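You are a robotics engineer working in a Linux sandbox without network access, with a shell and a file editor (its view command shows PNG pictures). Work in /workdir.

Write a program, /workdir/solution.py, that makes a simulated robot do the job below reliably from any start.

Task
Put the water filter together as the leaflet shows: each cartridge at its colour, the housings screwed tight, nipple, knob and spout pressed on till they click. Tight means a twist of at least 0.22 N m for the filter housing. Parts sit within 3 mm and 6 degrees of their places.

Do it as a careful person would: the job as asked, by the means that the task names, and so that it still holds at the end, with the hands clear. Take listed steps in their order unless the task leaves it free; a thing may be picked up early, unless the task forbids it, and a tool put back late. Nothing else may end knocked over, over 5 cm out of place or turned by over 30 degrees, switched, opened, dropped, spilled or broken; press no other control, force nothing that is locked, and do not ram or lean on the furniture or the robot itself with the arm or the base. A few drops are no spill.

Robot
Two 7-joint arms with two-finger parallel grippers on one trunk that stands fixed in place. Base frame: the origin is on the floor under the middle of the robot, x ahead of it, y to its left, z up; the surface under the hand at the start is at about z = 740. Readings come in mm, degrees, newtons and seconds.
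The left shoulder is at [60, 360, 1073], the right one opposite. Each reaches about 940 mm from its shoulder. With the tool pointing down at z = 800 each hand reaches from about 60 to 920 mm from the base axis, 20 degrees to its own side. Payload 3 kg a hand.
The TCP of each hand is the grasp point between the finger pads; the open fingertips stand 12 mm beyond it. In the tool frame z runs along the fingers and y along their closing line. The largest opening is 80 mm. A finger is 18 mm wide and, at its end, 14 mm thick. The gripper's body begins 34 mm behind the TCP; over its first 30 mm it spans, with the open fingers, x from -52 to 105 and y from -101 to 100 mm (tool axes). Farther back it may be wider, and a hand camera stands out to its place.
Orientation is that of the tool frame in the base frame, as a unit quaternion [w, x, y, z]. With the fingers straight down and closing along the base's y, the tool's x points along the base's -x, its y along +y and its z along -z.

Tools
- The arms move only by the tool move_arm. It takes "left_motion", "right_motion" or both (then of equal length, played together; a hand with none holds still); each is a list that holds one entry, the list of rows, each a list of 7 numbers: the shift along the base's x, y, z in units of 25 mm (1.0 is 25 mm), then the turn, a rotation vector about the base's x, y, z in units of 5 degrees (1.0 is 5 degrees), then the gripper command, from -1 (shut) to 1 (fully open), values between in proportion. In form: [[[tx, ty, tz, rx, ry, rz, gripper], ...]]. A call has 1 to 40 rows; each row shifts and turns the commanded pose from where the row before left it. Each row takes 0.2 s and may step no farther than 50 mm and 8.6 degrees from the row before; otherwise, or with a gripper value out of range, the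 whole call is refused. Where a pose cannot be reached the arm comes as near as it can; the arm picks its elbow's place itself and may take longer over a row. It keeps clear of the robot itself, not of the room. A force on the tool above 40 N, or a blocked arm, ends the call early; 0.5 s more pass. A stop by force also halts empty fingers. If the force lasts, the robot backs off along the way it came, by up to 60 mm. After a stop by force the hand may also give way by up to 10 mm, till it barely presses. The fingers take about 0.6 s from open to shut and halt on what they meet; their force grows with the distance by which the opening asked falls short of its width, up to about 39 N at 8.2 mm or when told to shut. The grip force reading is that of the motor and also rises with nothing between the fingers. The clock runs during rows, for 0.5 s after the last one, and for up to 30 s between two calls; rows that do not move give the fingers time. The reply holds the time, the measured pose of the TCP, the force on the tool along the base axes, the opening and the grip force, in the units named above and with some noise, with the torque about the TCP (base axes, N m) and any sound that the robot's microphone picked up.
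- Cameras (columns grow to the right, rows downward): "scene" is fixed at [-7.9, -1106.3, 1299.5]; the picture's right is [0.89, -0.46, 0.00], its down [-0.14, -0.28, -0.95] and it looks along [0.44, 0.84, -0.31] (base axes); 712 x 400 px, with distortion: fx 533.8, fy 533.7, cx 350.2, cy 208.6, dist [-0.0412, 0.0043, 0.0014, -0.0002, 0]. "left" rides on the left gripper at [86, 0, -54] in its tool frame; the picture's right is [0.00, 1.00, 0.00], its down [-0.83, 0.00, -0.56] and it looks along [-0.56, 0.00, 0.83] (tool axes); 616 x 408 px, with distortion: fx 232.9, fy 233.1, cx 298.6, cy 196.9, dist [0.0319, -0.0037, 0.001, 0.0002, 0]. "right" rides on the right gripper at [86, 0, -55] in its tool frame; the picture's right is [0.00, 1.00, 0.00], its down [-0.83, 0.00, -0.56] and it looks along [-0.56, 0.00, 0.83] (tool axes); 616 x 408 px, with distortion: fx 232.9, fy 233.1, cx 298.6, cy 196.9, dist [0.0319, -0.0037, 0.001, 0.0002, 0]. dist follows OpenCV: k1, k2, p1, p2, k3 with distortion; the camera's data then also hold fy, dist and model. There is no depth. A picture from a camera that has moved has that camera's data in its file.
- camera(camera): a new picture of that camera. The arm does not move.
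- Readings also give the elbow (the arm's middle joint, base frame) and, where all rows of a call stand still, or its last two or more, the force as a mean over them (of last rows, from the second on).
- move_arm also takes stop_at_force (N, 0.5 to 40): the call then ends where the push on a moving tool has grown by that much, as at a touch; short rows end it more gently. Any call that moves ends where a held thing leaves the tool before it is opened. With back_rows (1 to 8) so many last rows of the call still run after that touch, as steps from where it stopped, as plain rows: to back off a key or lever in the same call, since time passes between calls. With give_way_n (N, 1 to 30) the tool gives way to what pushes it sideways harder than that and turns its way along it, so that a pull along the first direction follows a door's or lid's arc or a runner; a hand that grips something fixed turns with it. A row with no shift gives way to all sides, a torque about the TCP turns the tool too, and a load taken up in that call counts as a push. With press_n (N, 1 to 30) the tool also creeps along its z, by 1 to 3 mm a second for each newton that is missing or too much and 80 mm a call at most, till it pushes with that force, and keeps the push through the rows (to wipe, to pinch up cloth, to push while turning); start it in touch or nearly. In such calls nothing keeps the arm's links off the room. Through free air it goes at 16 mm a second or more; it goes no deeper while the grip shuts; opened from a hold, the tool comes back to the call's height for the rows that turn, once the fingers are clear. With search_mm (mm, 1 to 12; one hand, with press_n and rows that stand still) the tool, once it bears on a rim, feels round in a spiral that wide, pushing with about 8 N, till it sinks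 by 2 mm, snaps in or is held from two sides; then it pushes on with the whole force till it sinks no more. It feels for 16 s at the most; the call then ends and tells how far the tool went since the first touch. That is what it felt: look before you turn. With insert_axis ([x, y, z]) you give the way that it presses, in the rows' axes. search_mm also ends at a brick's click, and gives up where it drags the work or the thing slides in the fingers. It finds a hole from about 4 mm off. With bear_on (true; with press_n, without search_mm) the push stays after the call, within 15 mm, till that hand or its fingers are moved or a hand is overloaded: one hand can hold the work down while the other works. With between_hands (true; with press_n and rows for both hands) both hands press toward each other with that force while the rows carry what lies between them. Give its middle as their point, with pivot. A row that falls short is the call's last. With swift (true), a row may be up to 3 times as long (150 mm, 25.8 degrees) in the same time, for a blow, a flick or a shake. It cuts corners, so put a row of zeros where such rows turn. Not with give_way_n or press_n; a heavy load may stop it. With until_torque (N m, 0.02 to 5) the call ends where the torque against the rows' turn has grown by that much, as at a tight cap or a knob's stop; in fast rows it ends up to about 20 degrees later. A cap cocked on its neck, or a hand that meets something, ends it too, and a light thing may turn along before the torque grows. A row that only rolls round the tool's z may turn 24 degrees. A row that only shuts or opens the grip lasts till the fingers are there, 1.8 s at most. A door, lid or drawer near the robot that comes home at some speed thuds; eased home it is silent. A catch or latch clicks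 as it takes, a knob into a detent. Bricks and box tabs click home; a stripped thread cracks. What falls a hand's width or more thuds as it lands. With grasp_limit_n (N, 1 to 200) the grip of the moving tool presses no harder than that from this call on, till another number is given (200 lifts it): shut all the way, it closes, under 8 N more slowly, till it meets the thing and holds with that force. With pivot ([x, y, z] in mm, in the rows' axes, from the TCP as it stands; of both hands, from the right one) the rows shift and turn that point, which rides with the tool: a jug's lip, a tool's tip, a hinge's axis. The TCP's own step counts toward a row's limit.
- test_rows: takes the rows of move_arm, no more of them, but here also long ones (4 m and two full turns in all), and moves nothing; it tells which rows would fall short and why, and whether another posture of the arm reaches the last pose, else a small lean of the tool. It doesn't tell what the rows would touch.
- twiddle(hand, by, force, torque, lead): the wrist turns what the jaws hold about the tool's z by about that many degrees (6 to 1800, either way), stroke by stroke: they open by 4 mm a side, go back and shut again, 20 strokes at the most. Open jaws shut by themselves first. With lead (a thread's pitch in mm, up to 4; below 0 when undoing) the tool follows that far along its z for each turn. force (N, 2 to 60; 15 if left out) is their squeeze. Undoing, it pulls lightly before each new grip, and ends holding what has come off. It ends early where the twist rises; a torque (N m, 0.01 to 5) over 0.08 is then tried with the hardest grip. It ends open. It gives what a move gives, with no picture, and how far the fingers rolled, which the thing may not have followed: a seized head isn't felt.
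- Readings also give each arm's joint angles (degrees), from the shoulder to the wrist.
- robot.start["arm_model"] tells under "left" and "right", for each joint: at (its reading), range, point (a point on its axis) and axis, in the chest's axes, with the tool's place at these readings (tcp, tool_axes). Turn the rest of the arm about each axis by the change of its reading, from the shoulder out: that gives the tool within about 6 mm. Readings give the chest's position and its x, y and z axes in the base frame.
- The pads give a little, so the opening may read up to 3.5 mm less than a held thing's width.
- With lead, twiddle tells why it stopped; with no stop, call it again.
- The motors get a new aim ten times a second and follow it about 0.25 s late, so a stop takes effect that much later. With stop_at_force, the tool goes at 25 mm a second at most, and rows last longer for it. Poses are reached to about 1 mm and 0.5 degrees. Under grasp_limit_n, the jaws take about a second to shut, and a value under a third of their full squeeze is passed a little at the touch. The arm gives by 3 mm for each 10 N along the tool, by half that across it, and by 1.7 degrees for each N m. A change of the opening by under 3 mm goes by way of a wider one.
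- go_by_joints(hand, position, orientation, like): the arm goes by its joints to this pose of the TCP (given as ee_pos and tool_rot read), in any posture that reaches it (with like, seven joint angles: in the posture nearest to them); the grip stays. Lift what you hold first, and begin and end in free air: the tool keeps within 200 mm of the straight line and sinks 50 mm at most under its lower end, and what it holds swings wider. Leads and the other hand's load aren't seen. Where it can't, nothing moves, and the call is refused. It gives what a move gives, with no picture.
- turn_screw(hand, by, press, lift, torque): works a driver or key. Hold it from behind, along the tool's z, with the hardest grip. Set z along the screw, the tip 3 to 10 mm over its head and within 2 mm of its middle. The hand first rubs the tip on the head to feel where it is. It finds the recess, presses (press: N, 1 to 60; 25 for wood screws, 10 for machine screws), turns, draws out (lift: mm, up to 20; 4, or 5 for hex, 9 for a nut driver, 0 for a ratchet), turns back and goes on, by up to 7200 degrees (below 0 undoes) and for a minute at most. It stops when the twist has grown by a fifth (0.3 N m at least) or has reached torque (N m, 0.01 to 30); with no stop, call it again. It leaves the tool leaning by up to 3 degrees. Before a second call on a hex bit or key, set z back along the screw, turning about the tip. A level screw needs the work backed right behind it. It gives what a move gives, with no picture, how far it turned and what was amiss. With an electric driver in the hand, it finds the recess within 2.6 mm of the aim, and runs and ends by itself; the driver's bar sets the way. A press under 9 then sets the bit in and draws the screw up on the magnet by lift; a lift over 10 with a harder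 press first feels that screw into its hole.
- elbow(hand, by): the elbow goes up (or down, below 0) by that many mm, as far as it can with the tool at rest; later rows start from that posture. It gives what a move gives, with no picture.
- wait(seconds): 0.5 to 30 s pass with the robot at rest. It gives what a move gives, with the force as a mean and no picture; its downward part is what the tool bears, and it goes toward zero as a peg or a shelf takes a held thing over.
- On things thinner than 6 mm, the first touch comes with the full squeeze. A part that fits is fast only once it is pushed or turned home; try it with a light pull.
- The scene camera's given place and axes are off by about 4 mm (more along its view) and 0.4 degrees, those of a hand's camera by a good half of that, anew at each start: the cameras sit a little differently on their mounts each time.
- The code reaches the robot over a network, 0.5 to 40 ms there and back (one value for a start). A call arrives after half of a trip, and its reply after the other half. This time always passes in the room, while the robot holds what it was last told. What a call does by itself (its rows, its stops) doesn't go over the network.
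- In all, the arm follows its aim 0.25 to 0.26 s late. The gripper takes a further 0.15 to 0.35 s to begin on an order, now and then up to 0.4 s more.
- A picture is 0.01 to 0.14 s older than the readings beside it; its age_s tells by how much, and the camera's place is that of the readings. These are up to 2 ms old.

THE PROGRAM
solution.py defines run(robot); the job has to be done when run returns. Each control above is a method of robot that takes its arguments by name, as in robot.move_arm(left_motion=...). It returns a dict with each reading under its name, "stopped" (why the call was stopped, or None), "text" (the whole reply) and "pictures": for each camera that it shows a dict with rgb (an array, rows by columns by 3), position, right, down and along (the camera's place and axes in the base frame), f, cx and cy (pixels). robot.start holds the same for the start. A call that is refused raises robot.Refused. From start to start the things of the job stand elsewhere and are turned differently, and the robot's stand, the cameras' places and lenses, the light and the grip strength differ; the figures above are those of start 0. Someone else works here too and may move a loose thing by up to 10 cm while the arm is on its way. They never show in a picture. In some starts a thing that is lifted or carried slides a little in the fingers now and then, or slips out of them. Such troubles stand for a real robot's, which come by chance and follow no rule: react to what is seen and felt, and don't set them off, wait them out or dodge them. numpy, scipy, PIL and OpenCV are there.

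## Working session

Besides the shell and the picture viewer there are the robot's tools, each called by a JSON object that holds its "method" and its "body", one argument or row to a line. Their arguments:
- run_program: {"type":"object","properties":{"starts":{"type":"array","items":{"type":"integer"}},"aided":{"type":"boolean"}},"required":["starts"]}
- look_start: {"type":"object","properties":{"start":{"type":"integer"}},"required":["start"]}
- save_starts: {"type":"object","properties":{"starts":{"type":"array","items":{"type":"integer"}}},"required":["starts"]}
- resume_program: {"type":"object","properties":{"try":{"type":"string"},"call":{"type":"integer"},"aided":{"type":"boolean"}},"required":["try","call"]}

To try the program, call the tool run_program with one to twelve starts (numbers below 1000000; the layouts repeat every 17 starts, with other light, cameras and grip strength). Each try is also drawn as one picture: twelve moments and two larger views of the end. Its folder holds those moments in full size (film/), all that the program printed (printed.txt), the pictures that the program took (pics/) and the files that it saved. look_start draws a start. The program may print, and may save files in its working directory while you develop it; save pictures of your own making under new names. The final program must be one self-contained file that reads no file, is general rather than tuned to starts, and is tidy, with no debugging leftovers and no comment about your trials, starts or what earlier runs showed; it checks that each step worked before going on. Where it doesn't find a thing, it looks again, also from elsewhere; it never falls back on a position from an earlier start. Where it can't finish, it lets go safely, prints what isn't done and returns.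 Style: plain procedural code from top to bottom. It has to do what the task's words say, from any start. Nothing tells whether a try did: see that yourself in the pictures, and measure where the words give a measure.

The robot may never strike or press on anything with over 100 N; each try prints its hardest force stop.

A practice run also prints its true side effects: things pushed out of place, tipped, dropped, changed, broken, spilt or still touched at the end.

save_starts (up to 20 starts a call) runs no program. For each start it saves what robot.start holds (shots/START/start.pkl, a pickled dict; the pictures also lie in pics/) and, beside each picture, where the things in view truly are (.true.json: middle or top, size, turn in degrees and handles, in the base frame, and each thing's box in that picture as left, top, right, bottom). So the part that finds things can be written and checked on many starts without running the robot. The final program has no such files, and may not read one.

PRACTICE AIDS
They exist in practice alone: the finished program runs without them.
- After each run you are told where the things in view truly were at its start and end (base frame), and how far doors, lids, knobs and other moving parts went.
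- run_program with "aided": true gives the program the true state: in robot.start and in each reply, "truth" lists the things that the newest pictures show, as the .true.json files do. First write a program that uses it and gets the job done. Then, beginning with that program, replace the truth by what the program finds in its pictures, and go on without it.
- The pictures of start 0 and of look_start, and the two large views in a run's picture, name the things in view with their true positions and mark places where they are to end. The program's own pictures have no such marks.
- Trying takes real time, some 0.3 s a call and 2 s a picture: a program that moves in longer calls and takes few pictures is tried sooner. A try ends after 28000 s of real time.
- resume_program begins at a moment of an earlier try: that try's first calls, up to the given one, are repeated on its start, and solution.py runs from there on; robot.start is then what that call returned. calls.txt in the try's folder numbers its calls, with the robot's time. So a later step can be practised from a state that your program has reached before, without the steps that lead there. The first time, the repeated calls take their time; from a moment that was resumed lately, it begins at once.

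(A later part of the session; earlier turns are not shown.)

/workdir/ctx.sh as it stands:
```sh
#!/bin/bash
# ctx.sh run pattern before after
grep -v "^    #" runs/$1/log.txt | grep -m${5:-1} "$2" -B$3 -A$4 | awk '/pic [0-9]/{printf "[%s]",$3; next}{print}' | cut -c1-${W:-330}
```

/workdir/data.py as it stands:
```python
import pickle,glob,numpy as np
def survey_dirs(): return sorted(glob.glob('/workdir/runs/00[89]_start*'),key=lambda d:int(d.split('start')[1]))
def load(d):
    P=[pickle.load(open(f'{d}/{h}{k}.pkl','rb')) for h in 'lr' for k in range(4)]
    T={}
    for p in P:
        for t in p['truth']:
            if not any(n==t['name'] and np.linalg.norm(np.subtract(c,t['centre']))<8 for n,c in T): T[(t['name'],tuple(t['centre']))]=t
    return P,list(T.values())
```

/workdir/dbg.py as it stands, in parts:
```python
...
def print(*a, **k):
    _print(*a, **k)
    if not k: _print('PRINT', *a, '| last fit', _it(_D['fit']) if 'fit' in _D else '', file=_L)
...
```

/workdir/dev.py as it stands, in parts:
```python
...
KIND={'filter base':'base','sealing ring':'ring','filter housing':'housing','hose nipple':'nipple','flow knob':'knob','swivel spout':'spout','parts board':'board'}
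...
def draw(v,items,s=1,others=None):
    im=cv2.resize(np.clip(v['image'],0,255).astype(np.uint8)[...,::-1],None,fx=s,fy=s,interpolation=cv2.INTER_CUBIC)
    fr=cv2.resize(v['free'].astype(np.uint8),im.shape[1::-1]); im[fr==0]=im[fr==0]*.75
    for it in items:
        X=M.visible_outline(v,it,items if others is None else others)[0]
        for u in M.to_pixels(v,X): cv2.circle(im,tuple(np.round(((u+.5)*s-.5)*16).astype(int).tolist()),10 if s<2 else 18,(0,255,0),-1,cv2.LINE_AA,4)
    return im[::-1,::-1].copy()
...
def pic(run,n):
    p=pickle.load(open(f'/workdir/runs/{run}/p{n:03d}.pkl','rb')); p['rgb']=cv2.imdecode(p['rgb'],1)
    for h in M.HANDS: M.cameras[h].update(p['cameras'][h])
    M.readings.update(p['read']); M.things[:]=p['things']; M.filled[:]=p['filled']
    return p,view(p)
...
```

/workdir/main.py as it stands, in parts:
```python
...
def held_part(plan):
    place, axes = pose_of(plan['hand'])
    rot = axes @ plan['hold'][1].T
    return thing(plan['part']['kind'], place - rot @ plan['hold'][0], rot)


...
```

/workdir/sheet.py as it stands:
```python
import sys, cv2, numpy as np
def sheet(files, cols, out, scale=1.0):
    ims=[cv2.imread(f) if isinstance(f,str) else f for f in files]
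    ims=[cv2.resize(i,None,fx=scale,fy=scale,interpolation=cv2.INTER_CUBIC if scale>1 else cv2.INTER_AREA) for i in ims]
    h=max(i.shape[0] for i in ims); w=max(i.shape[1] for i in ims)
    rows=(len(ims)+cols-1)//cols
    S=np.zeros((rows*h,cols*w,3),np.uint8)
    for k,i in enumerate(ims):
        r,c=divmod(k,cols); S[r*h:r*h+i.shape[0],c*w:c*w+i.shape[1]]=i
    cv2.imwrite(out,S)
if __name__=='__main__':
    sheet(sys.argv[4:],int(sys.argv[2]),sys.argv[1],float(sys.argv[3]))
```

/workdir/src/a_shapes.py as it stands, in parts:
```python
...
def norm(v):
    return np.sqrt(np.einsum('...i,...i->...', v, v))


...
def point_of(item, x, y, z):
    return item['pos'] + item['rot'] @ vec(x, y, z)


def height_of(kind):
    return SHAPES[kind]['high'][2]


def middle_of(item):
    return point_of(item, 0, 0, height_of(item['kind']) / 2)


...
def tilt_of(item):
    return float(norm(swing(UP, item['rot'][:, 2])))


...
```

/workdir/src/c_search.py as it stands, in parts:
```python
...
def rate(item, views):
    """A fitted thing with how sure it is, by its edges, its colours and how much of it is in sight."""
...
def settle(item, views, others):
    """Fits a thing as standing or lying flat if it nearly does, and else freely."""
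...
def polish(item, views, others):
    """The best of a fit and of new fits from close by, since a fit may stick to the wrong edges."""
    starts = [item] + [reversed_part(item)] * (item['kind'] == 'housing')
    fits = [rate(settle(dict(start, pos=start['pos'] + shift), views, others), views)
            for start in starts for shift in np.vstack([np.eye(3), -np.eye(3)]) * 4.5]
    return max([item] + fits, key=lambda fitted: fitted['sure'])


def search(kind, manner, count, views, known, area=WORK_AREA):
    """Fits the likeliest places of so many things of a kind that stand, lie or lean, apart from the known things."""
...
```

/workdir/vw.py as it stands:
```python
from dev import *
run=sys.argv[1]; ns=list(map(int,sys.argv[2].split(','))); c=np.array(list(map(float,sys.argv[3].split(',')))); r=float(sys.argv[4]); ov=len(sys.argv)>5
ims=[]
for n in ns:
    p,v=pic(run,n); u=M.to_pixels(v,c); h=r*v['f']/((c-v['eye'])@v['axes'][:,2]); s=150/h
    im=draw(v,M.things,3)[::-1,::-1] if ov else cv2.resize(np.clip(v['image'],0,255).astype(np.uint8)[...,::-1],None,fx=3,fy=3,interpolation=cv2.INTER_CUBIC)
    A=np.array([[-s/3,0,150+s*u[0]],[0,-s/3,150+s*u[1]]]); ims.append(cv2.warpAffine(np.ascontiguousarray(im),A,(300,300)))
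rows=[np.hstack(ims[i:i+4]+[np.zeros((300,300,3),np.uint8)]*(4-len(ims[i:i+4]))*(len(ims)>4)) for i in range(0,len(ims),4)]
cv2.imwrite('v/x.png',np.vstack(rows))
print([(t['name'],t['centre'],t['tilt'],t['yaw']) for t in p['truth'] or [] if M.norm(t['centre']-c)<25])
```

```bash
cd /workdir; sed -n 380,428p runs/017_start36/log.txt | cut -c1-210; python3 vw.py 017_start36 97,98,99,100,101,102,103,104 680,66,840 130
```

```text
  #307 pic 87 left
  #308 pic 88 right
    #309 t653 l 11  p[487.0 575.5 1055.0] F[-0 0 -0] o79.7 j[-24 2 1 116 -9 84 -20] e1384 
  #310 pic 89 left
  #311 pic 90 right
    #312 t655 l 6  p[670.4 574.4 1036.8] F[0 0 -0] o79.7 j[-23 28 6 83 -7 83 -15] e1312 
  #313 pic 91 left
  #314 pic 92 right
    #315 t658 l 8  p[669.0 265.7 1036.1] F[-0 0 -1] o79.7 j[-4 23 15 91 -4 81 11] e1335 
  #316 pic 93 left
  #317 pic 94 right
    #318 t660 l 6  p[485.6 264.8 1053.3] F[-0 -0 -0] o79.7 j[-6 -4 16 123 5 84 8] e1395 
  #319 pic 95 left
  #320 pic 96 right
    #321 t669 l 12  p[552.0 404.0 1054.1] F[-0 -1 1] o79.7 j[-12 6 8 110 -3 87 -3] e1378 
  #322 pic 97 left
  #323 pic 98 right
    #324 t671 l 6  p[735.7 406.2 1036.3] F[-0 1 0] o79.7 j[-11 36 11 70 -6 88 -0] e1283 
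  #325 pic 99 left
  #326 pic 100 right
    #327 t674 l 8  p[735.4 94.3 1036.8] F[0 -0 0] o79.7 j[13 51 15 44 -6 98 24] e1207 
  #328 pic 101 left
  #329 pic 102 right
    #330 t676 l 6  p[550.8 96.0 1053.4] F[1 0 -0] o79.7 j[8 17 19 98 5 88 26] e1350 
  #331 pic 103 left
  #332 pic 104 right
 onseat housing [680.6 65.7 777.5] t0.2 m0.30 s3.6 sure0.26 err[-5.5 10.5 -2.5] truetilt9 yaw-176.0 off [0.0 -0.1 -0.0]
SURVEY 7 real1026 MISSING housing hou [823 -132 748] t0 0.59 | nip [598 -133 748] t0 0.62 | spo [673 -295 748] t1 0.64 | kno [536 -165 740] t0 0.83
CARRY #332 real1026 housing right c3.4 h117 [823 -132 865] lean0 yaw13 -> [681 66 894] lean0 yaw7 ('housing', 0.0, 25.0, 37.0)
    #333 t687 l 18  p[399.3 638.3 1120.6] F[-0 -0 0] o79.7 j[-21 -22 -16 133 -6 68 -34] e1397 
    #334 t691 r 15  p[824.5 -130.8 924.4] F[0 0 0] o80.3 j[5 65 29 42 -27 78 11] e1141 
  #335 pic 105 right
 close housing [823.7 -131.4 747.8] t0.0 m0.70 s0.8 sure0.44 err[-0.3 -0.4 -0.2] truetilt0 yaw97.0 moved [0.2 0.4 -0.0]
    #336 t692 r 2  p[822.8 -131.2 915.6] F[-1 0 1] o70.0 j[4 64 29 45 -27 76 12] e1146 
    #337 t694 r 10 stop_=6 p[822.6 -130.8 870.4] F[0 0 0] o70.0 j[4 67 28 46 -27 71 12] e1129 
    #338 t696 r 2  p[823.5 -131.5 864.7] F[-0 1 -0] o70.0 j[5 68 28 45 -27 72 12] e1123 
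    #339 t697 r 1 grasp=200 p[823.6 -132.0 865.0] F[0 -0 -0] o52.9 j[5 68 28 44 -27 73 12] e1123 
    #340 t700 r 9 stop_=10 p[823.5 -131.8 897.1] F[1 0 0] o52.9 j[5 66 28 43 -26 76 11] e1134 
    #341 t703 r 14  p[681.0 65.8 1031.2] F[0 0 -1] o52.9 j[13 47 36 62 -26 79 38] e1239 
  #342 pic 106 right
 inhand shift[0.1 -0.0 -0.3] turn[-0.1 -0.7 -0.0] m0.63 err[-0.2 -0.2 0.5] truetilt1 yaw92.0
 base base [694.9 86.1 740.5] t0.0 m0.55 s0.2 sure0.26 err[-2.1 -0.8 0.5] truetilt0 yaw141.0 h140.6
    #343 t705 r 3  p[679.5 66.4 1023.1] F[-0 0 13] o52.9 j[14 47 36 62 -26 78 39] e1238 
    #344 t706 r 1  p[679.3 66.6 1023.1] F[-1 -1 12] o52.9 j[14 47 36 62 -26 78 39] e1238 
    #345 t706 r 1  p[679.2 66.7 1023.0] F[-1 -2 12] o52.9 j[14 47 36 62 -26 78 39] e1238 
    #346 t707 r 1  p[677.6 67.1 1023.2] F[-1 -0 12] o52.9 j[13 47 36 63 -26 78 39] e1243 
    #347 t708 r 11 stop_=4 p[677.5 67.3 1023.5] F[0 -0 2] o52.9 j[14 47 36 62 -26 78 39] e1240 stopped in row 3 (right hand): touch
PRINT Looking again: the housing did not go over the cartridge | last fit base [696.5 85.1 740.5] t0.0 m0.42 s0.3 sure0.61 err[-0.5 -1.9 0.5] truetilt0 yaw141.0
    #348 t711 r 13 stop_=3.5 p[677.7 67.2 1027.7] F[1 1 -1] o52.9 j[14 47 36 62 -25 79 39] e1241 
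[('carbon cartridge', [683.0, 60.0, 840.0], 9, -129.0), ('filter housing', [686.0, 55.0, 843.0], 9, -176.0)]
```

View /workdir/v/x.png

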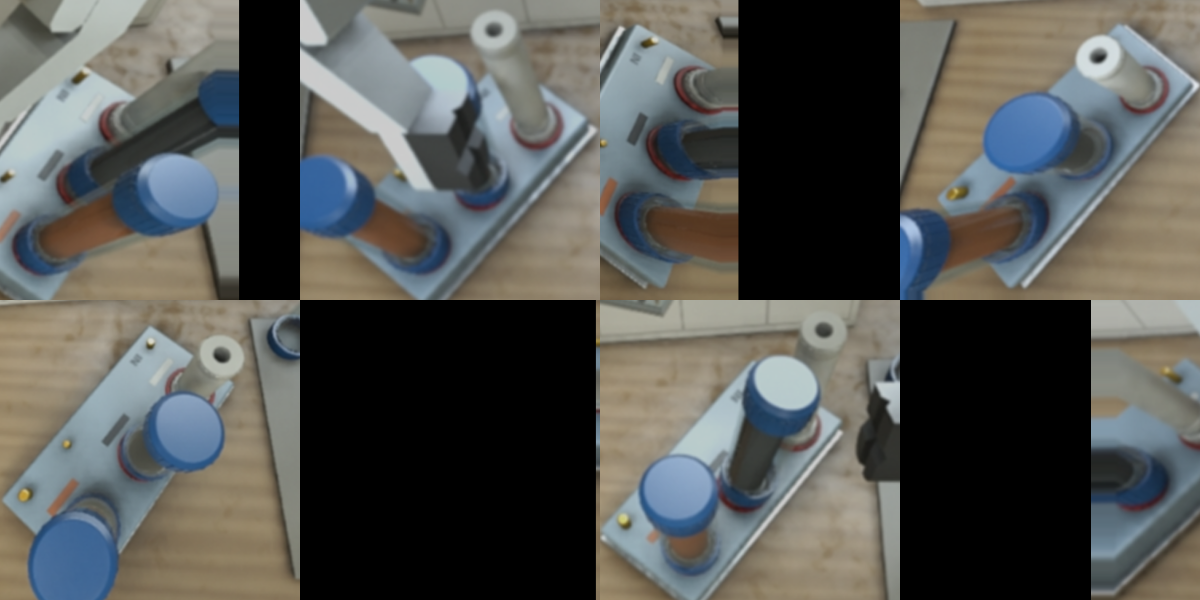

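```bash
cd /workdir; W=250 ./ctx.sh 017_start41 "housing is no longer" 4 0 3; echo; echo =====; W=250 ./ctx.sh 017_start41 "TESTDROP spout" 0 200 1 | grep -v onseat | tail -40
```

```text
 onseat housing [484.8 109.3 776.9] t0.5 m0.76 s0.8 sure0.56 err[0.6 -0.2 -0.1] truetilt0 yaw21.0 off [-0.1 -0.1 -0.1]
CARRY #302 real967 housing left c12.0 h65 [509 -23 793] lean19 yaw-88 -> [616 -64 805] lean75 yaw-140 
[78] close housing [511.2 -84.3 769.3] t73.8 m0.51 s1.0 sure0.40 err[-0.2 -1.9 1.9] truetilt73 yaw-154.0 moved [7.0 -1.4 0.0]
PRINT Looking again: the housing is no longer where it was | last fit housing [503.8 -83.7 769.1] t73.8 m0.21 s1.0 sure0.46 err[-5.2 -1.4 1.7] truetilt73 yaw-154.0
--
[88] study housing [517.3 37.0 800.8] t103.5 m0.57 s1.5 sure0.49 err[-0.4 -2.1 1.0] truetilt73 yaw-154.0 [-0.06 -0.97 -0.23]
CARRY #324 real1018 housing right c7.6 h117 [510 -76 773] lean29 yaw86 -> [680 -300 865] lean75 yaw90 
[89]PRINT Looking again: the housing is no longer where it was | last fit housing [517.4 34.2 800.8] t103.5 m0.40 s1.0 sure0.49 err[-0.1 -4.9 1.1] truetilt73 yaw-154.0
--
[99] study housing [517.4 38.0 800.3] t103.3 m0.58 s1.5 sure0.49 err[-0.4 -1.2 0.9] truetilt73 yaw-154.0 [-0.06 -0.97 -0.23]
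CARRY #346 real1063 housing right c9.2 h63 [514 -23 786] lean28 yaw86 -> [680 -300 811] lean75 yaw90 
[100]PRINT Looking again: the housing is no longer where it was | last fit housing [515.4 33.2 800.4] t103.3 m0.32 s0.8 sure0.49 err[-1.1 -6.0 0.9] truetilt73 yaw-154.0

=====
CARRY #553 real1661 spout right c26.5 h62 [549 -136 756] lean20 yaw-24 -> [562 -382 808] lean75 yaw30 
[167]PRINT Looking again: the spout is no longer where it was | last fit spout [607.3 -162.7 752.9] t94.5 m0.60 s0.5 sure0.38 err[2.2 -1.0 -1.3] truetilt92 yaw158.0
[168][169][170][171][172][173][174][175]SURVEY 11 real2313  spo [607 -162 754] t95 0.49
[176][177] study spout [606.3 -162.1 753.0] t95.5 m0.44 s1.9 sure0.39 err[1.3 0.1 -2.6] truetilt92 yaw158.0 [-0.91 0.40 -0.10]
CARRY #575 real2351 spout left c3.9 h44 [566 -145 753] lean0 yaw-30 -> [607 -163 761] lean0 yaw-75 
[178]PRINT Looking again: the spout is no longer where it was | last fit spout [607.3 -166.3 753.0] t95.5 m0.40 s0.6 sure0.39 err[2.5 -2.2 -2.6] truetilt92 yaw158.0
[179][180][181][182][183][184][185][186]SURVEY 11 real2422  spo [606 -162 752] t93 0.52
[187][188] study spout [606.0 -161.8 752.7] t94.3 m0.43 s1.9 sure0.38 err[1.1 1.8 -1.6] truetilt92 yaw158.0 [-0.91 0.41 -0.08]
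CARRY #596 real2471 spout right c29.7 h62 [549 -136 756] lean20 yaw-24 -> [562 -381 808] lean75 yaw30 
[189]PRINT Looking again: the spout is no longer where it was | last fit spout [607.5 -162.4 752.7] t94.3 m0.57 s0.5 sure0.38 err[2.4 -0.9 -1.6] truetilt92 yaw158.0
[190][191][192][193][194][195][196][197]SURVEY 11 real2913  spo [606 -161 754] t96 0.46
[198][199] study spout [606.2 -162.5 753.0] t94.4 m0.43 s2.0 sure0.38 err[1.3 1.0 -1.4] truetilt92 yaw158.0 [-0.91 0.41 -0.08]
CARRY #619 real2945 spout right c32.7 h62 [549 -136 756] lean20 yaw-24 -> [562 -381 808] lean75 yaw30 
[200]PRINT Looking again: the spout is no longer where it was | last fit spout [607.3 -164.3 752.9] t94.4 m0.36 s0.5 sure0.38 err[2.2 -2.4 -1.4] truetilt92 yaw158.0
[201][202][203][204][205][206][207][208]SURVEY 11 real2978  spo [606 -162 753] t93 0.54
[209][210] study spout [605.9 -161.9 752.8] t93.3 m0.42 s2.0 sure0.37 err[1.2 3.1 -0.3] truetilt92 yaw158.0 [-0.90 0.42 -0.06]
CARRY #641 real2997 spout right c26.7 h97 [518 -120 755] lean18 yaw-25 -> [562 -382 843] lean75 yaw30 
[211] close spout [604.0 -161.1 752.8] t93.3 m0.64 s0.9 sure0.50 err[-1.2 0.5 -0.3] truetilt92 yaw158.0 moved [-3.4 -2.2 0.0]
[212] inhand shift[-3.9 0.1 0.8] turn[0.2 0.4 0.5] m0.61 err[0.3 -0.6 -2.4] truetilt1 yaw28.0
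[213] inhand shift[-3.5 0.2 0.9] turn[0.1 -0.6 -0.0] m0.53 err[-3.8 -2.8 -4.9] truetilt1 yaw38.0
CARRY #661 real3074 spout right c3.6 h151 [554 -386 896] lean0 yaw100 -> [678 34 922] lean0 yaw68 ('spout', 108.0, -45.0, 32.0)
[214] close spout [556.8 -385.3 745.4] t0.0 m0.47 s0.8 sure0.36 err[-4.8 -1.3 -2.0] truetilt2 yaw42.0 moved [3.0 0.9 0.0]
[215] inhand shift[-0.3 0.1 -0.2] turn[-0.0 -0.9 -0.4] m0.60 err[-4.2 2.5 -2.3] truetilt2 yaw11.0
 base base [571.0 82.3 739.6] t0.1 m0.95 s0.4 sure0.56 err[0.1 1.3 -0.4] truetilt0 yaw-1.0 h-1.4
[216] base base [571.5 81.3 739.6] t0.1 m0.95 s0.3 sure0.55 err[0.5 1.3 -0.4] truetilt0 yaw-2.0 h-1.8
Traceback (most recent call last):
  File "solution.py", line 1763, in run
    try: _run(_Robot(robot))
         ~~~~^^^^^^^^^^^^^^^
  File "solution.py", line 1648, in run
    survey(robot, setbacks)
    ~~~~~~^^^^^^^^^^^^^^^^^
  File "solution.py", line 1718, in new
    if before: before(*a, **k)
               ~~~~~~^^^^^^^^^
  File "solution.py", line 1760, in _limit
    if _count[0] > _MAXSURVEY: raise SystemError('too many surveys')
                               ^^^^^^^^^^^^^^^^^^^^^^^^^^^^^^^^^^^^^
SystemError: too many surveys
```

```bash
cd /workdir; cat > t22.py <<'E'
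from dev import *
run=sys.argv[1]; ims=[]
for n in map(int,sys.argv[2].split(',')):
    p,v=pic(run,n); items=list(M.things)
    pl=p['plan']
    if pl and p['read'][p['hand']+'_opening']<pl['opening']-8 and pl['hand']==p['hand']: items.append(M.held_part(pl))
    ims.append(draw(v,[i for i in items if i['kind'] in M.GRIPS and 'seat' not in i] if len(sys.argv)>3 else [],1,items))
while len(ims)%2: ims.append(ims[0]*0)
cv2.imwrite('v/x.png',np.vstack([np.hstack(ims[i:i+2]) for i in range(0,len(ims),2)]))
E
python3 t22.py 017_start41 176,178,189,212,214,215 o
```

```text
(no output)
```

View /workdir/v/x.png

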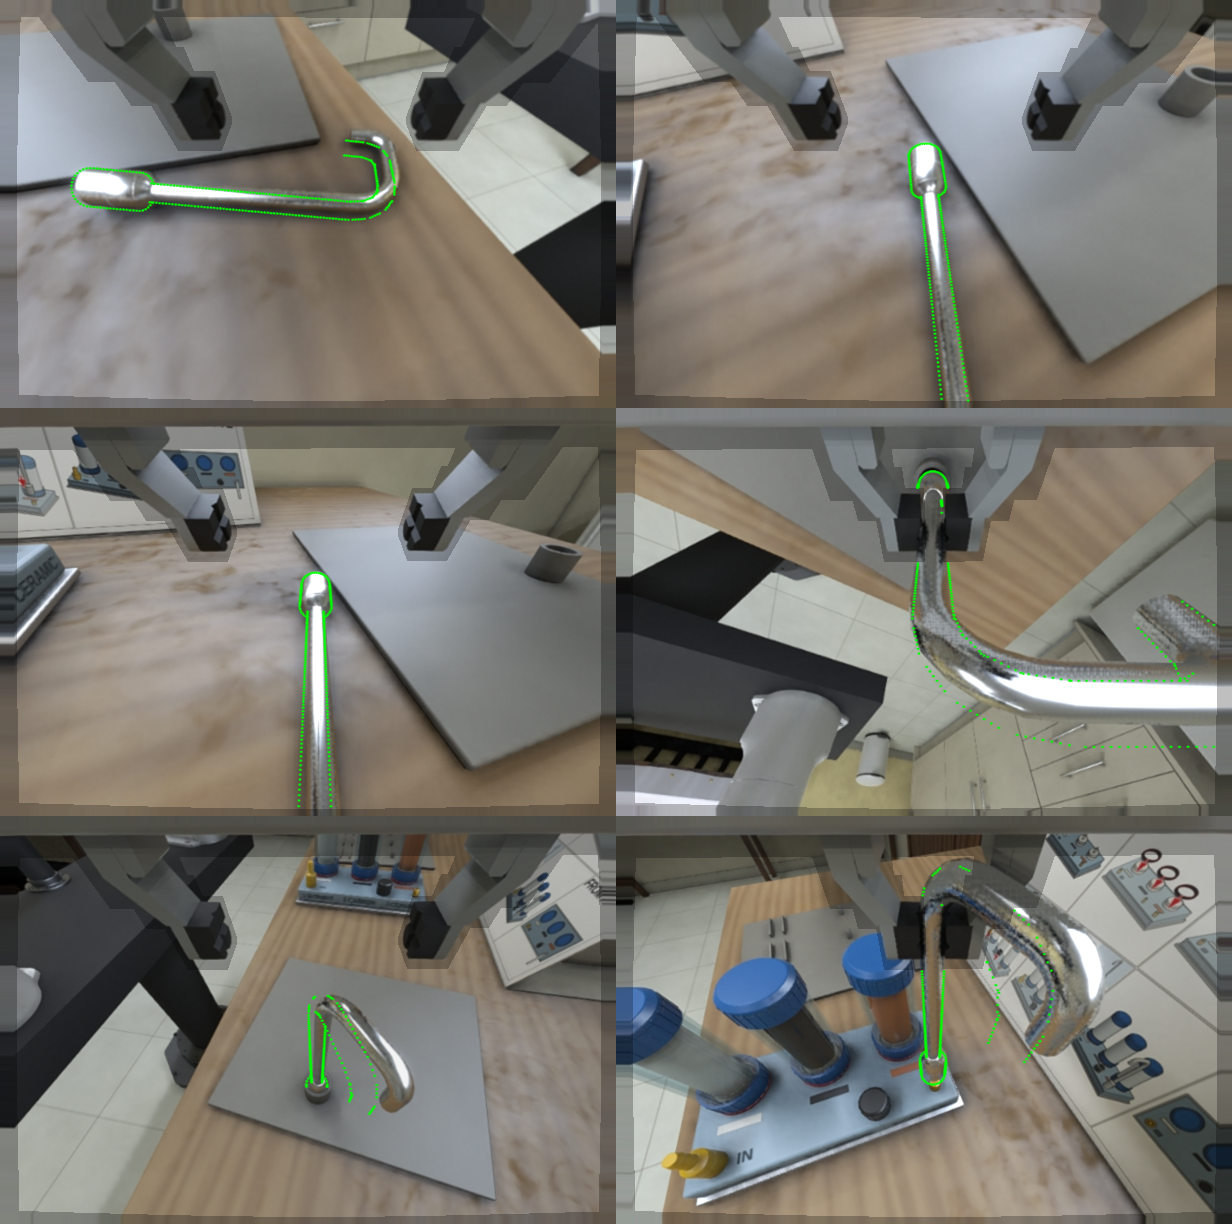

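```bash
cd /workdir; for s in 43 44 48; do echo == $s; W=200 ./ctx.sh 017_start$s "TESTDROP spout" 0 300 1 | grep -v onseat | sed 's/\(\[[0-9]*\]\)\(\[[0-9]*\]\)*\(\[[0-9]*\]\)/\1..\3/' | head -34; done
```

```text
== 43
PRINT Looking again: a move was stopped: TESTDROP spout | last fit spout [522.9 -444.4 748.8] t1.4 m0.82 s0.8 sure0.74 err[-0.3 0.2 0.6] truetilt1 yaw-90.0
[97]..[104]SURVEY 11 real1471  spo [487 -233 779] t89 0.54
[105]..[106] study spout [487.2 -235.7 767.5] t80.3 m0.58 s1.2 sure0.49 err[-6.5 -5.8 13.2] truetilt90 yaw-71.0 [0.33 0.93 0.17]
CARRY #401 real1505 spout right c85.9 h132 [535 -116 796] lean35 yaw78 -> [518 -453 878] lean75 yaw50 
[107]PRINT Looking again: the spout is no longer where it was | last fit spout [487.6 -241.7 767.5] t80.3 m0.21 s0.8 sure0.49 err[-3.9 -12.0 13.2] truetilt90 yaw-71.0
[108]..[115]SURVEY 11 real2034  spo [487 -234 781] t89 0.47
[116]..[117] study spout [478.3 -217.0 807.3] t103.9 m0.67 s0.8 sure0.51 err[4.6 2.3 -11.9] truetilt90 yaw-71.0 [0.47 0.85 -0.24]
CARRY #424 real2089 spout right c78.4 h153 [555 -88 778] lean42 yaw61 -> [521 -454 899] lean75 yaw80 
[118]PRINT Looking again: the spout is no longer where it was | last fit spout [482.5 -219.3 807.3] t103.9 m0.28 s0.7 sure0.51 err[7.9 0.2 -11.9] truetilt90 yaw-71.0
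[119]..[126]SURVEY 11 real2184  spo [486 -235 781] t89 0.51
[127]..[128] study spout [484.7 -231.3 778.8] t92.3 m0.72 s0.7 sure0.53 err[4.2 -2.9 -20.5] truetilt90 yaw-71.0 [0.41 0.91 -0.04]
CARRY #447 real2238 spout right c7.5 h7 [488 -225 778] lean34 yaw-120 -> [698 -285 800] lean34 yaw15 
[129] close spout [484.2 -228.3 778.8] t92.3 m0.53 s0.8 sure0.36 err[1.6 0.5 -20.4] truetilt90 yaw-71.0 moved [-2.4 3.9 0.0]
PRINT Looking again: the spout was pulled out of a tight spot | last fit spout [489.3 -235.0 778.8] t92.3 m0.42 s0.8 sure0.53 err[7.3 -6.3 -20.5] truetilt90 yaw-71.0
[130]..[137]SURVEY 11 real2362  spo [711 -285 741] t84 0.57
[138]..[139]PRINT Looking again: the spout is no longer where it was | last fit spout [705.7 -277.4 725.7] t80.6 m0.42 s1.1 sure0.32 err[-1.2 2.3 -16.0] truetilt92 yaw-160.0
[140]..[147]SURVEY 11 real2403  spo [709 -281 749] t89 0.55
[148]..[149] study spout [709.8 -281.7 751.3] t90.6 m0.43 s1.9 sure0.38 err[-0.2 -0.0 -5.1] truetilt92 yaw-160.0 [-0.95 -0.32 -0.01]
CARRY #502 real2416 spout right c4.9 h68 [646 -303 759] lean0 yaw15 -> [642 7 759] lean0 yaw15 
[150] close spout [709.2 -281.4 751.3] t90.6 m0.48 s0.7 sure0.34 err[-0.8 0.5 -5.1] truetilt92 yaw-160.0 moved [-0.6 0.5 0.0]
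PRINT Looking again: the spout was pulled out of a tight spot | last fit spout [708.8 -285.3 751.3] t90.6 m0.31 s0.7 sure0.38 err[0.0 -5.2 -5.1] truetilt92 yaw-160.0
PRINT Not done: spout | last fit spout [708.8 -285.3 751.3] t90.6 m0.31 s0.7 sure0.38 err[0.0 -5.2 -5.1] truetilt92 yaw-160.0
== 44
PRINT Looking again: a move was stopped: TESTDROP spout | last fit spout [660.5 -423.4 748.0] t1.9 m0.84 s0.8 sure0.77 err[3.6 0.2 -0.4] truetilt1 yaw-86.0
[75]..[90]SURVEY 11 real1475  spo [926 37 741] t86 0.56
[91]..[92] study spout [902.8 33.8 761.6] t93.2 m0.73 s1.1 sure0.59 err[345.2 301.2 733.8] truetilt92 yaw52.0 [0.11 0.99 -0.06]
PRINT Looking again: no spout was found that can be brought to its seat | last fit spout [891.4 18.1 752.5] t94.1 m0.31 s1.0 sure0.40 err[346.7 278.7 723.4] truetilt92 yaw52.0
[93]..[100]SURVEY 11 real1546  spo [911 -33 753] t92 0.60
[101]..[102] study spout [900.5 -41.3 763.8] t100.1 m0.55 s1.7 sure0.48 err[307.8 234.3 759.6] truetilt92 yaw52.0 [0.19 0.97 -0.18]
CARRY #364 real1560 spout left c8.0 h167 [895 135 777] lean34 yaw-105 -> [598 -196 793] lean34 yaw-105 
[103]PRINT Looking again: the spout is no longer where it was | last fit spout [907.8 -46.0 763.9] t100.1 m0.33 s0.8 sure0.48 err[315.2 229.6 759.6] truetilt92 yaw52.0
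[104]..[111]SURVEY 11 real2161  spo [503 18 743] t10 0.43
[112]..[113]PRINT Looking again: the spout is no longer where it was | last fit spout [507.0 23.9 733.8] t9.8 m0.12 s1.7 sure0.07 err[-85.2 192.3 818.7] truetilt92 yaw52.0
[114]..[121]SURVEY 11 real2270  spo [912 7 754] t91 0.61
[122]..[123] study spout [966.5 32.7 726.5] t75.5 m0.68 s1.2 sure0.56 err[351.3 305.4 722.8] truetilt92 yaw52.0 [-0.44 0.86 0.25]
CARRY #404 real2309 spout left c26.0 h155 [897 165 769] lean35 yaw-73 -> [542 20 927] lean45 yaw-49 ('spout', 108.0, -45.0, 32.0)
[124]PRINT Looking again: the spout is no longer where it was | last fit spout [967.6 28.9 726.5] t75.5 m0.20 s0.6 sure0.56 err[355.4 302.3 722.8] truetilt92 yaw52.0
[125]..[140]SURVEY 11 real2900  spo [911 -34 757] t95 0.59
[141]..[142] study spout [923.2 -53.9 747.8] t94.0 m0.52 s1.1 sure0.42 err[318.3 220.0 752.5] truetilt92 yaw52.0 [0.07 0.99 -0.07]
CARRY #438 real2923 spout left c9.1 h168 [895 119 778] lean34 yaw-105 -> [537 -251 794] lean34 yaw-60 
[143]PRINT Looking again: the spout is no longer where it was | last fit spout [931.0 -57.6 747.8] t94.0 m0.42 s0.6 sure0.42 err[322.3 215.7 752.5] truetilt92 yaw52.0
PRINT Not done: spout | last fit spout [931.0 -57.6 747.8] t94.0 m0.42 s0.6 sure0.42 err[322.3 215.7 752.5] truetilt92 yaw52.0
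== 48
PRINT Looking again: a move was stopped: TESTDROP spout | last fit spout [593.6 -308.3 748.8] t2.1 m0.79 s0.8 sure0.67 err[3.9 -0.9 0.3] truetilt1 yaw-99.0
[105]..[112]SURVEY 11 real1487  spo [850 -45 744] t92 0.50
[113]..[114] study spout [857.1 -39.8 742.6] t88.2 m0.72 s1.2 sure0.60 err[352.7 169.8 713.0] truetilt70 yaw-152.0 [-0.03 1.00 0.03]
PRINT Looking again: no spout was found that can be brought to its seat | last fit spout [870.2 -49.5 730.3] t83.5 m0.66 s1.0 sure0.48 err[357.2 162.4 707.9] truetilt70 yaw-152.0
[115]..[122]SURVEY 11 real2159  spo [842 25 755] t92 0.48
[123]..[124] study spout [872.0 19.9 730.4] t83.4 m0.72 s0.9 sure0.57 err[359.2 231.9 710.0] truetilt70 yaw-152.0 [-0.13 0.98 0.12]
PRINT Looking again: no spout was found that can be brought to its seat | last fit spout [879.5 21.9 731.1] t78.1 m0.44 s1.1 sure0.51 err[351.7 234.0 726.8] truetilt70 yaw-152.0
[125]..[140]SURVEY 11 real2882  spo [856 371 756] t92 0.50
[141]..[142] study spout [869.1 373.8 746.8] t89.4 m0.47 s1.3 sure0.40 err[322.7 403.7 758.5] truetilt70 yaw-152.0 [-0.12 -0.99 0.01]
CARRY #516 real2908 spout left c5.6 h175 [835 201 775] lean0 yaw-15 -> [749 37 780] lean0 yaw-195 
[143] close spout [868.0 372.5 746.8] t89.4 m0.50 s0.7 sure0.36 err[324.5 401.7 758.5] truetilt70 yaw-152.0 moved [1.9 -1.6 0.0]
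PRINT Looking again: the spout is not in the fingers | last fit spout [868.0 372.5 746.8] t89.4 m0.50 s0.7 sure0.40 err[324.5 401.7 758.5] truetilt70 yaw-152.0
[144]..[151]SURVEY 11 real3056  spo [857 371 755] t92 0.53
[152]..[153] study spout [868.7 373.0 746.1] t86.1 m0.47 s1.5 sure0.41 err[316.6 406.1 762.7] truetilt70 yaw-152.0 [-0.17 -0.98 0.07]
CARRY #542 real3079 spout left c3.5 h176 [824 205 784] lean0 yaw-15 -> [754 34 789] lean0 yaw-195 
[154] close spout [866.7 371.7 746.1] t86.1 m0.46 s0.8 sure0.35 err[319.1 403.4 762.6] truetilt70 yaw-152.0 moved [2.8 -2.0 -0.0]
PRINT Looking again: the spout is not in the fingers | last fit spout [866.9 371.6 746.2] t86.2 m0.41 s0.8 sure0.41 err[317.1 403.8 762.1] truetilt70 yaw-152.0
[155]..[162]SURVEY 11 real3131  spo [829 182 766] t108 0.51
[163]..[164] study spout [886.8 204.3 725.5] t91.0 m0.62 s0.6 sure0.43 err[382.4 232.1 689.2] truetilt70 yaw-152.0 [-0.00 -1.00 -0.02]
PRINT Looking again: no spout was found that can be brought to its seat | last fit spout [833.8 179.8 755.0] t100.3 m0.32 s1.2 sure0.27 err[352.0 222.1 701.5] truetilt70 yaw-152.0
PRINT Not done: spout | last fit spout [833.8 179.8 755.0] t100.3 m0.32 s1.2 sure0.27 err[352.0 222.1 701.5] truetilt70 yaw-152.0
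```

```bash
cd /workdir; for s in 36 38 41 43 44 45 46 48; do echo == $s; grep -B14 "PRINT.*TESTDROP spout" runs/017_start$s/log.txt | grep -E "CARRY|^    #" | sed -n '1p;$p' | cut -c1-150; done; python3 t22.py 017_start44 76,78,80,82 o; ls runs/017_start44 | grep -v pkl; ls runs/017_start44/film | head -30
```

```text
== 36
CARRY #836 real2717 spout right c4.5 h151 [669 -295 899] lean13 yaw180 -> [639 188 923] lean15 yaw51 ('spout', 108.0, -45.0, 32.0)
    #845 t1767 r 11  p[659.6 -142.5 1091.5] F[-1 0 0] o21.5 j[-11 22 35 90 -7 77 -115] e1343 heard: thud
== 38
    #384 t884 r 7  p[606.6 115.1 845.2] F[-0 0 0] o44.0 j[32 43 11 94 -25 33 45] e1252 
    #393 t901 r 6  p[588.4 -114.5 953.8] F[0 -0 -0] o20.5 j[-12 18 39 118 -15 48 -146] e1357 
== 41
    #524 t1074 r 7  p[614.4 35.5 842.3] F[-1 -1 -0] o44.4 j[13 40 23 101 -4 36 -64] e1266 
    #533 t1089 r 9  p[627.4 -140.4 955.3] F[0 0 -0] o21.1 j[7 18 15 113 -7 50 -43] e1347 
== 43
    #372 t806 r 7  p[510.9 -13.0 843.1] F[-0 -0 0] o43.5 j[15 30 21 114 -4 50 -145] e1309 
    #381 t822 r 16  p[510.4 -185.8 1072.5] F[-0 -1 -1] o20.5 j[-9 -13 29 132 7 59 -75] e1399 heard: thud
== 44
    #305 t725 r 7  p[599.3 38.4 844.0] F[-0 0 0] o44.4 j[37 45 13 90 -58 70 -48] e1239 
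    #314 t740 r 8  p[619.5 -301.7 1091.6] F[-1 0 -1] o20.8 j[-15 1 21 114 -1 63 -155] e1388 heard: thud
== 45
    #324 t775 r 7  p[708.1 -3.4 843.8] F[0 1 -1] o43.6 j[6 49 21 89 46 40 70] e1220 
    #333 t793 r 13  p[766.9 -25.4 960.7] F[-0 0 0] o21.3 j[14 55 22 53 -18 75 -56] e1194 
== 46
    #436 t962 r 7  p[616.1 22.7 844.6] F[1 -1 -0] o44.2 j[38 37 -6 102 30 38 -86] e1273 
    #445 t977 r 8  p[609.9 -162.3 954.8] F[1 0 -0] o20.7 j[46 16 -27 118 10 48 -44] e1358 
== 48
    #439 t977 r 7  p[514.9 85.7 843.5] F[-1 0 0] o43.9 j[44 40 13 100 -62 67 -45] e1267 
    #448 t993 r 12  p[494.6 23.2 958.4] F[0 1 0] o20.8 j[21 14 21 119 -7 48 -114] e1361 heard: thud
calls.txt
film
film.png
log.txt
pics
printed.txt
solution.py
00_0s.png
01_51s.png
02_82s.png
03_112s.png
04_147s.png
05_185s.png
06_253s.png
07_322s.png
08_496s.png
09_661s.png
10_879s.png
11_1092s.png
```

View /workdir/v/x.png

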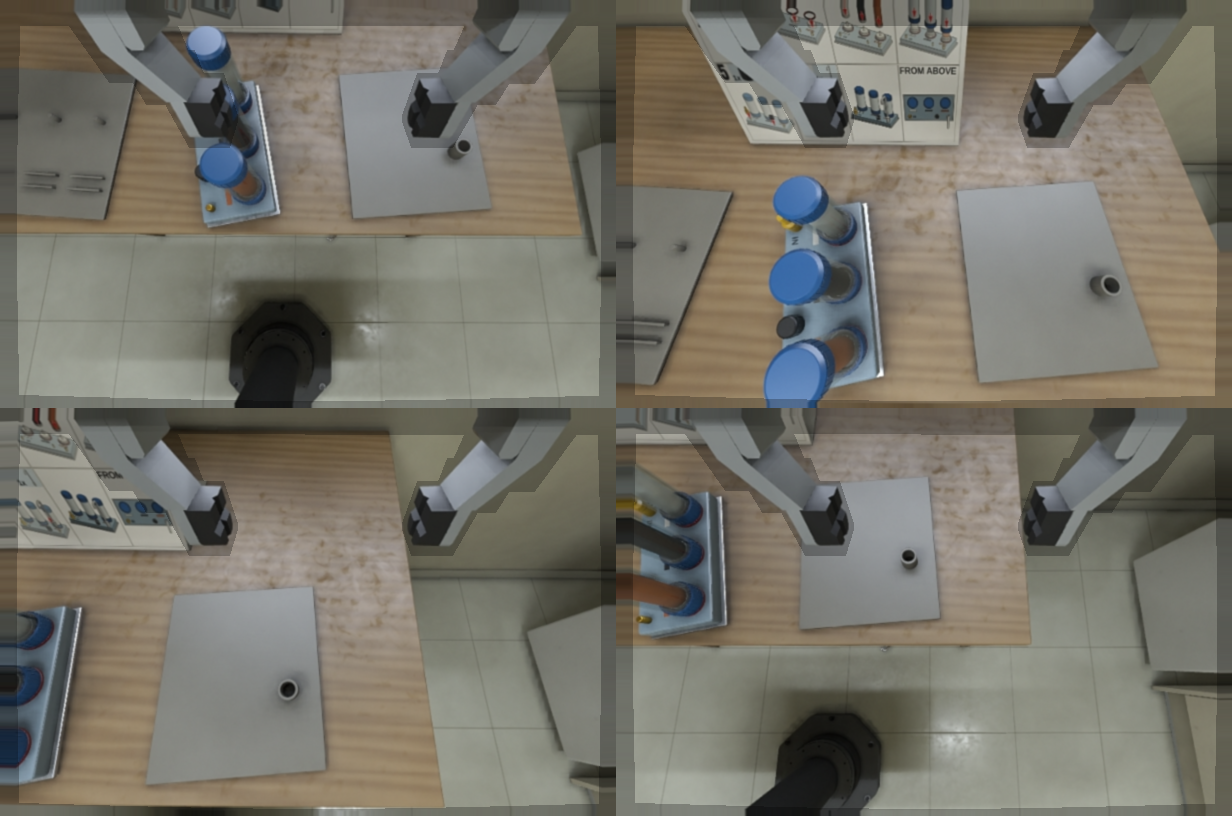

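```bash
cd /workdir; ls runs | wc -l; for d in runs/0*; do [ -f $d/log.txt ] || continue; awk -v d=$d '/^CARRY/{c=$4" "$5} /^PRINT.*(held thing left|not in the fingers|askew)/{print d, c, substr($0,22,40)}' $d/log.txt; done | head -60; ls runs | cut -c1-3 | uniq -c | tr '\n' ' '
```

```text
55
runs/015_start4 carbon cartridge a move was stopped: stopped in row 13 (l
runs/015_start4 housing right a move was stopped: stopped in row 15 (r
runs/015_start4 housing right the housing lies askew in the fingers | 
runs/015_start4 spout right a move was stopped: stopped in row 11 (r
runs/015_start9 housing right a move was stopped: stopped in row 7 (ri
runs/016_start22 spout right a move was stopped: stopped in row 12 (r
runs/016_start33 housing right a move was stopped: stopped in row 12 (r
runs/016_start33 housing right a move was stopped: stopped in row 9 (ri
runs/016_start35 housing right a move was stopped: stopped in row 9 (ri
runs/017_start36 ceramic cartridge a move was stopped: stopped in row 15 (l
runs/017_start38 spout left the spout lies askew in the fingers | la
runs/017_start41 ring left a move was stopped: stopped in row 13 (l
runs/017_start48 nipple right a move was stopped: stopped in row 14 (r
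runs/017_start48 spout left the spout is not in the fingers | last f
runs/017_start48 spout left the spout is not in the fingers | last f
      1 002       1 003       1 004       1 005       1 006       1 007       4 008      12 009       3 011       1 012       1 013       2 014       8 015       9 016       9 017 
```

```bash
cd /workdir; python3 t22.py 017_start43 105,106,107,129,148,149 o; grep -h "study spout" runs/01[567]*/log.txt | wc -l
```

```text
30
```

View /workdir/v/x.png

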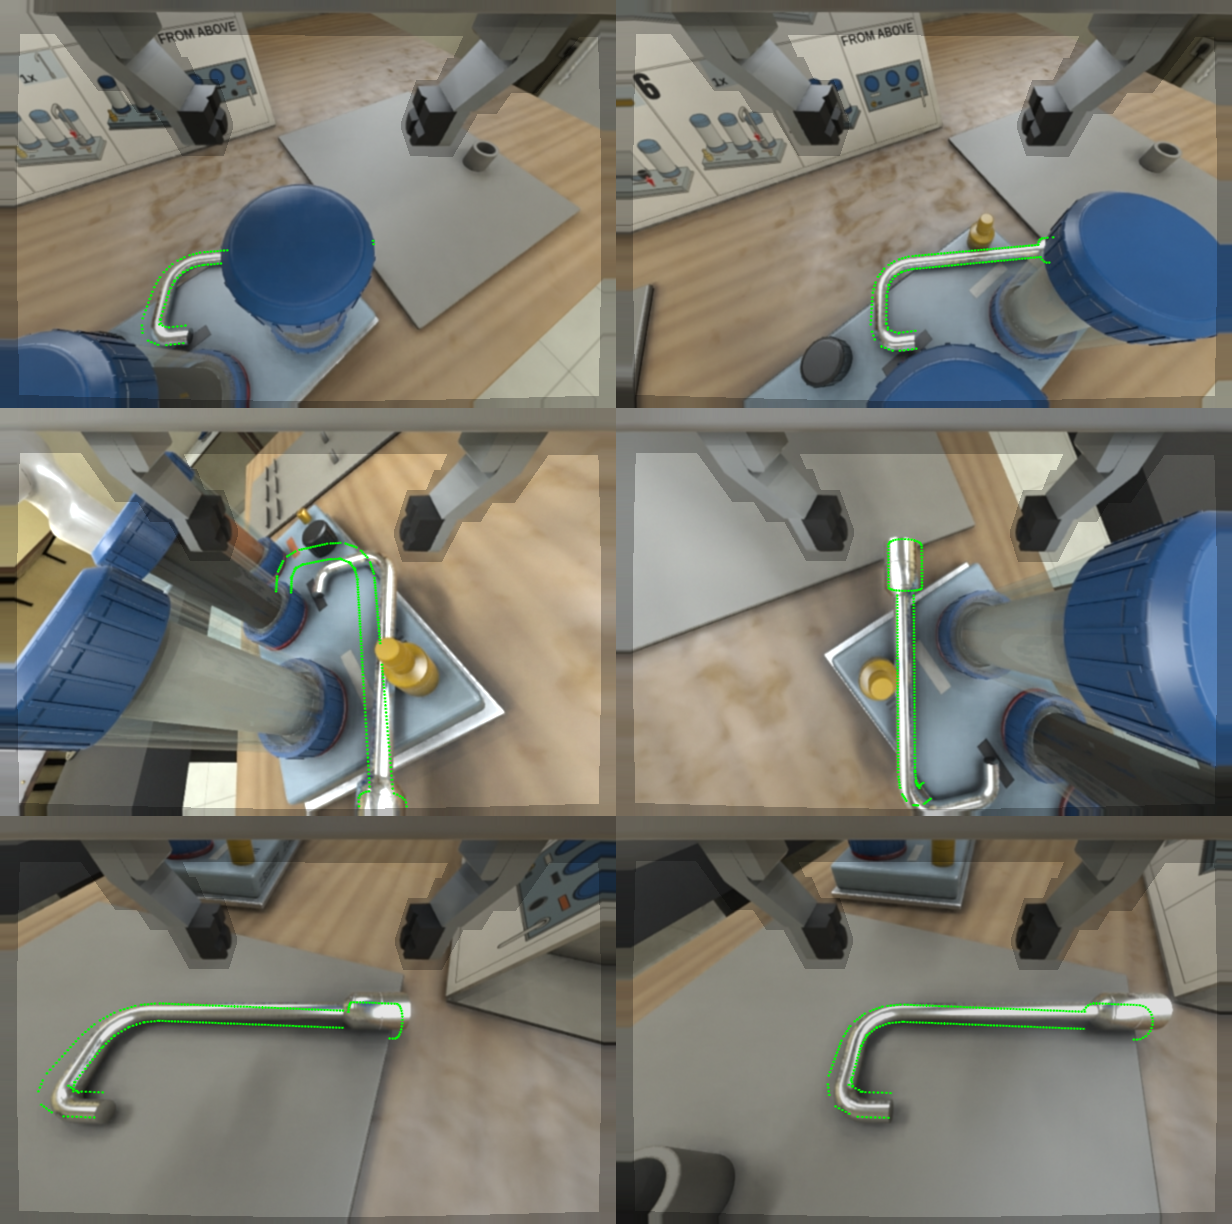

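```bash
cd /workdir; cat > t23.py <<'E'
from dev import *
import re
def cases(kinds):
    out=[]
    for d in sorted(glob.glob('runs/017*')):
        n=0; lastsv=0
        for l in open(d+'/log.txt'):
            m=re.match(r'  #\d+ pic (\d+)',l)
            if m: n=int(m[1])
            if l.startswith('SURVEY'): lastsv=n
            if l.startswith(' study') and n==lastsv+2:
                e=re.search(r'err\[(.*?)\]',l)
                if e and np.linalg.norm(list(map(float,e[1].split())))<60 and l.split()[1][:4] in kinds: out.append((d[5:],n,l.split()[1]))
    return out
def err(it,p):
    T=[t for t in p['truth'] if KIND.get(t['name'],t['name'])==it['kind']]
    c=M.point_of(it,0,-28*(it['kind']=='spout'),M.height_of(it['kind'])/2)
    t=min(T,key=lambda t:M.norm(c-t['centre'])); return c-t['centre'],min(abs(M.tilt_of(it)-t['tilt']),abs(180-M.tilt_of(it)-t['tilt']))
def load(run,n,k):
    far=[pic(run,i)[1] for i in range(n-9,n-1)]; v1=pic(run,n-1)[1]; p,v2=pic(run,n)
    part=min([i for i in M.things if i['kind'].startswith(k) and 'seat' not in i],key=lambda i:M.norm(M.middle_of(i)[:2]-v2['tcp'][:2]))
    return p,part,[v1,v2],far,[o for o in M.things if o is not part]
if __name__=='__main__':
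  for run,n,k in cases(sys.argv[1]):
    p,part,near,far,others=load(run,n,k); s=f"{run[9:]}:{n} {k[:4]} start {M.norm(err(part,p)[0]):4.1f}"
    for views in (far,near,near+far):
        t=time.time(); f=M.polish(M.rate(M.settle(part,views,others),views),views,others); e,a=err(f,p)
        s+=f" | e{M.norm(e):4.1f} a{a:4.1f} m{f['match']:.2f} s{f['sure']:.2f} {time.time()-t:.0f}s"
    print(s,flush=True)
E
export OMP_NUM_THREADS=1; time python3 t23.py spou,hous
```

```text
36:288 spou start  6.4 | e 6.9 a 3.4 m0.46 s0.44 1s | e 4.6 a 3.5 m0.48 s0.43 0s | e 8.1 a 4.1 m0.45 s0.44 1s
36:299 spou start  3.7 | e 2.5 a 0.2 m0.49 s0.46 0s | e 0.8 a 0.6 m0.48 s0.43 0s | e 0.9 a 0.3 m0.45 s0.44 1s
36:313 spou start  2.6 | e 2.6 a 1.6 m0.50 s0.48 1s | e 1.0 a 0.7 m0.50 s0.44 0s | e 1.9 a 0.3 m0.48 s0.46 1s
36:326 spou start  0.6 | e 1.0 a 0.0 m0.74 s0.67 0s | e 0.3 a 0.1 m0.73 s0.64 0s | e 0.6 a 0.2 m0.73 s0.69 1s
38:101 spou start 26.5 | e26.7 a 1.6 m0.55 s0.51 0s | e27.9 a 5.6 m0.47 s0.40 0s | e28.8 a 0.2 m0.49 s0.47 1s
38:122 spou start 31.8 | e32.4 a 2.6 m0.57 s0.53 0s | e36.8 a11.8 m0.67 s0.52 0s | e36.5 a 0.4 m0.51 s0.48 1s
38:134 spou start  6.0 | e 5.5 a 0.6 m0.56 s0.53 0s | e 5.6 a 0.9 m0.46 s0.41 0s | e 6.1 a 1.1 m0.49 s0.47 1s
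38:145 spou start  4.4 | e 7.3 a 0.2 m0.48 s0.46 0s | e 3.9 a 2.3 m0.52 s0.46 0s | e 3.2 a 3.2 m0.50 s0.48 1s
41:71 hous start  1.8 | e 1.5 a 0.3 m0.73 s0.68 1s | e 1.0 a 1.8 m0.57 s0.46 0s | e 1.1 a 1.4 m0.60 s0.57 1s
41:88 hous start  2.4 | e 2.4 a 0.9 m0.70 s0.64 1s | e 2.4 a 3.5 m0.57 s0.49 0s | e 1.5 a 1.0 m0.59 s0.56 1s
41:99 hous start  1.8 | e 1.8 a 0.1 m0.69 s0.63 1s | e 1.5 a 3.7 m0.58 s0.49 0s | e 1.4 a 1.0 m0.60 s0.56 1s
41:110 hous start  2.8 | e 2.8 a 0.7 m0.73 s0.65 1s | e 2.3 a 3.2 m0.59 s0.51 0s | e 2.1 a 2.3 m0.55 s0.51 1s
41:121 hous start  2.0 | e 2.0 a 0.4 m0.70 s0.65 1s | e 1.7 a 2.8 m0.58 s0.49 0s | e 1.3 a 0.9 m0.60 s0.57 1s
41:132 hous start  2.2 | e 2.2 a 0.8 m0.70 s0.65 1s | e 1.6 a 1.6 m0.59 s0.48 0s | e 1.4 a 1.2 m0.56 s0.53 1s
41:166 spou start  7.8 | e 7.6 a 0.9 m0.63 s0.59 0s | e 2.5 a 2.5 m0.43 s0.38 0s | e 5.5 a 0.8 m0.47 s0.45 1s
41:177 spou start  5.3 | e 6.2 a 4.0 m0.54 s0.51 0s | e 3.0 a 3.5 m0.44 s0.39 0s | e 3.4 a 3.1 m0.45 s0.44 1s
41:188 spou start  4.4 | e 6.1 a 0.8 m0.61 s0.57 0s | e 2.7 a 2.3 m0.43 s0.38 0s | e 2.7 a 2.4 m0.46 s0.44 1s
41:199 spou start  3.5 | e 5.5 a 6.0 m0.52 s0.49 0s | e 2.1 a 2.4 m0.43 s0.38 0s | e 5.1 a 1.5 m0.44 s0.42 1s
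41:210 spou start  4.1 | e 3.9 a 1.6 m0.58 s0.54 0s | e 3.4 a 1.3 m0.42 s0.37 0s | e 2.6 a 2.6 m0.47 s0.45 1s
43:106 spou start  7.7 | e 7.5 a 1.5 m0.59 s0.54 0s | e15.8 a 9.7 m0.58 s0.49 0s | e 5.6 a 1.9 m0.54 s0.51 1s
43:117 spou start 31.7 | e31.6 a 1.6 m0.51 s0.47 1s | e13.0 a13.9 m0.67 s0.51 0s | e27.6 a 1.1 m0.57 s0.53 1s
43:128 spou start 31.4 | e31.1 a 0.7 m0.56 s0.53 1s | e21.1 a 2.3 m0.72 s0.53 0s | e27.3 a 0.9 m0.57 s0.54 1s
43:149 spou start  2.6 | e 2.9 a 1.8 m0.63 s0.60 1s | e 5.1 a 1.4 m0.43 s0.38 0s | e 5.9 a 1.0 m0.48 s0.46 1s
46:119 spou start  2.3 | e 1.1 a 3.3 m0.46 s0.43 1s | e 5.8 a 0.2 m0.55 s0.48 0s | e 5.3 a 0.0 m0.50 s0.48 1s
46:130 spou start  5.8 | e 3.6 a 2.7 m0.48 s0.44 1s | e 3.1 a 0.9 m0.55 s0.48 0s | e 0.7 a 0.4 m0.49 s0.46 1s
real	0m54.699s
user	0m54.827s
sys	0m0.422s
```

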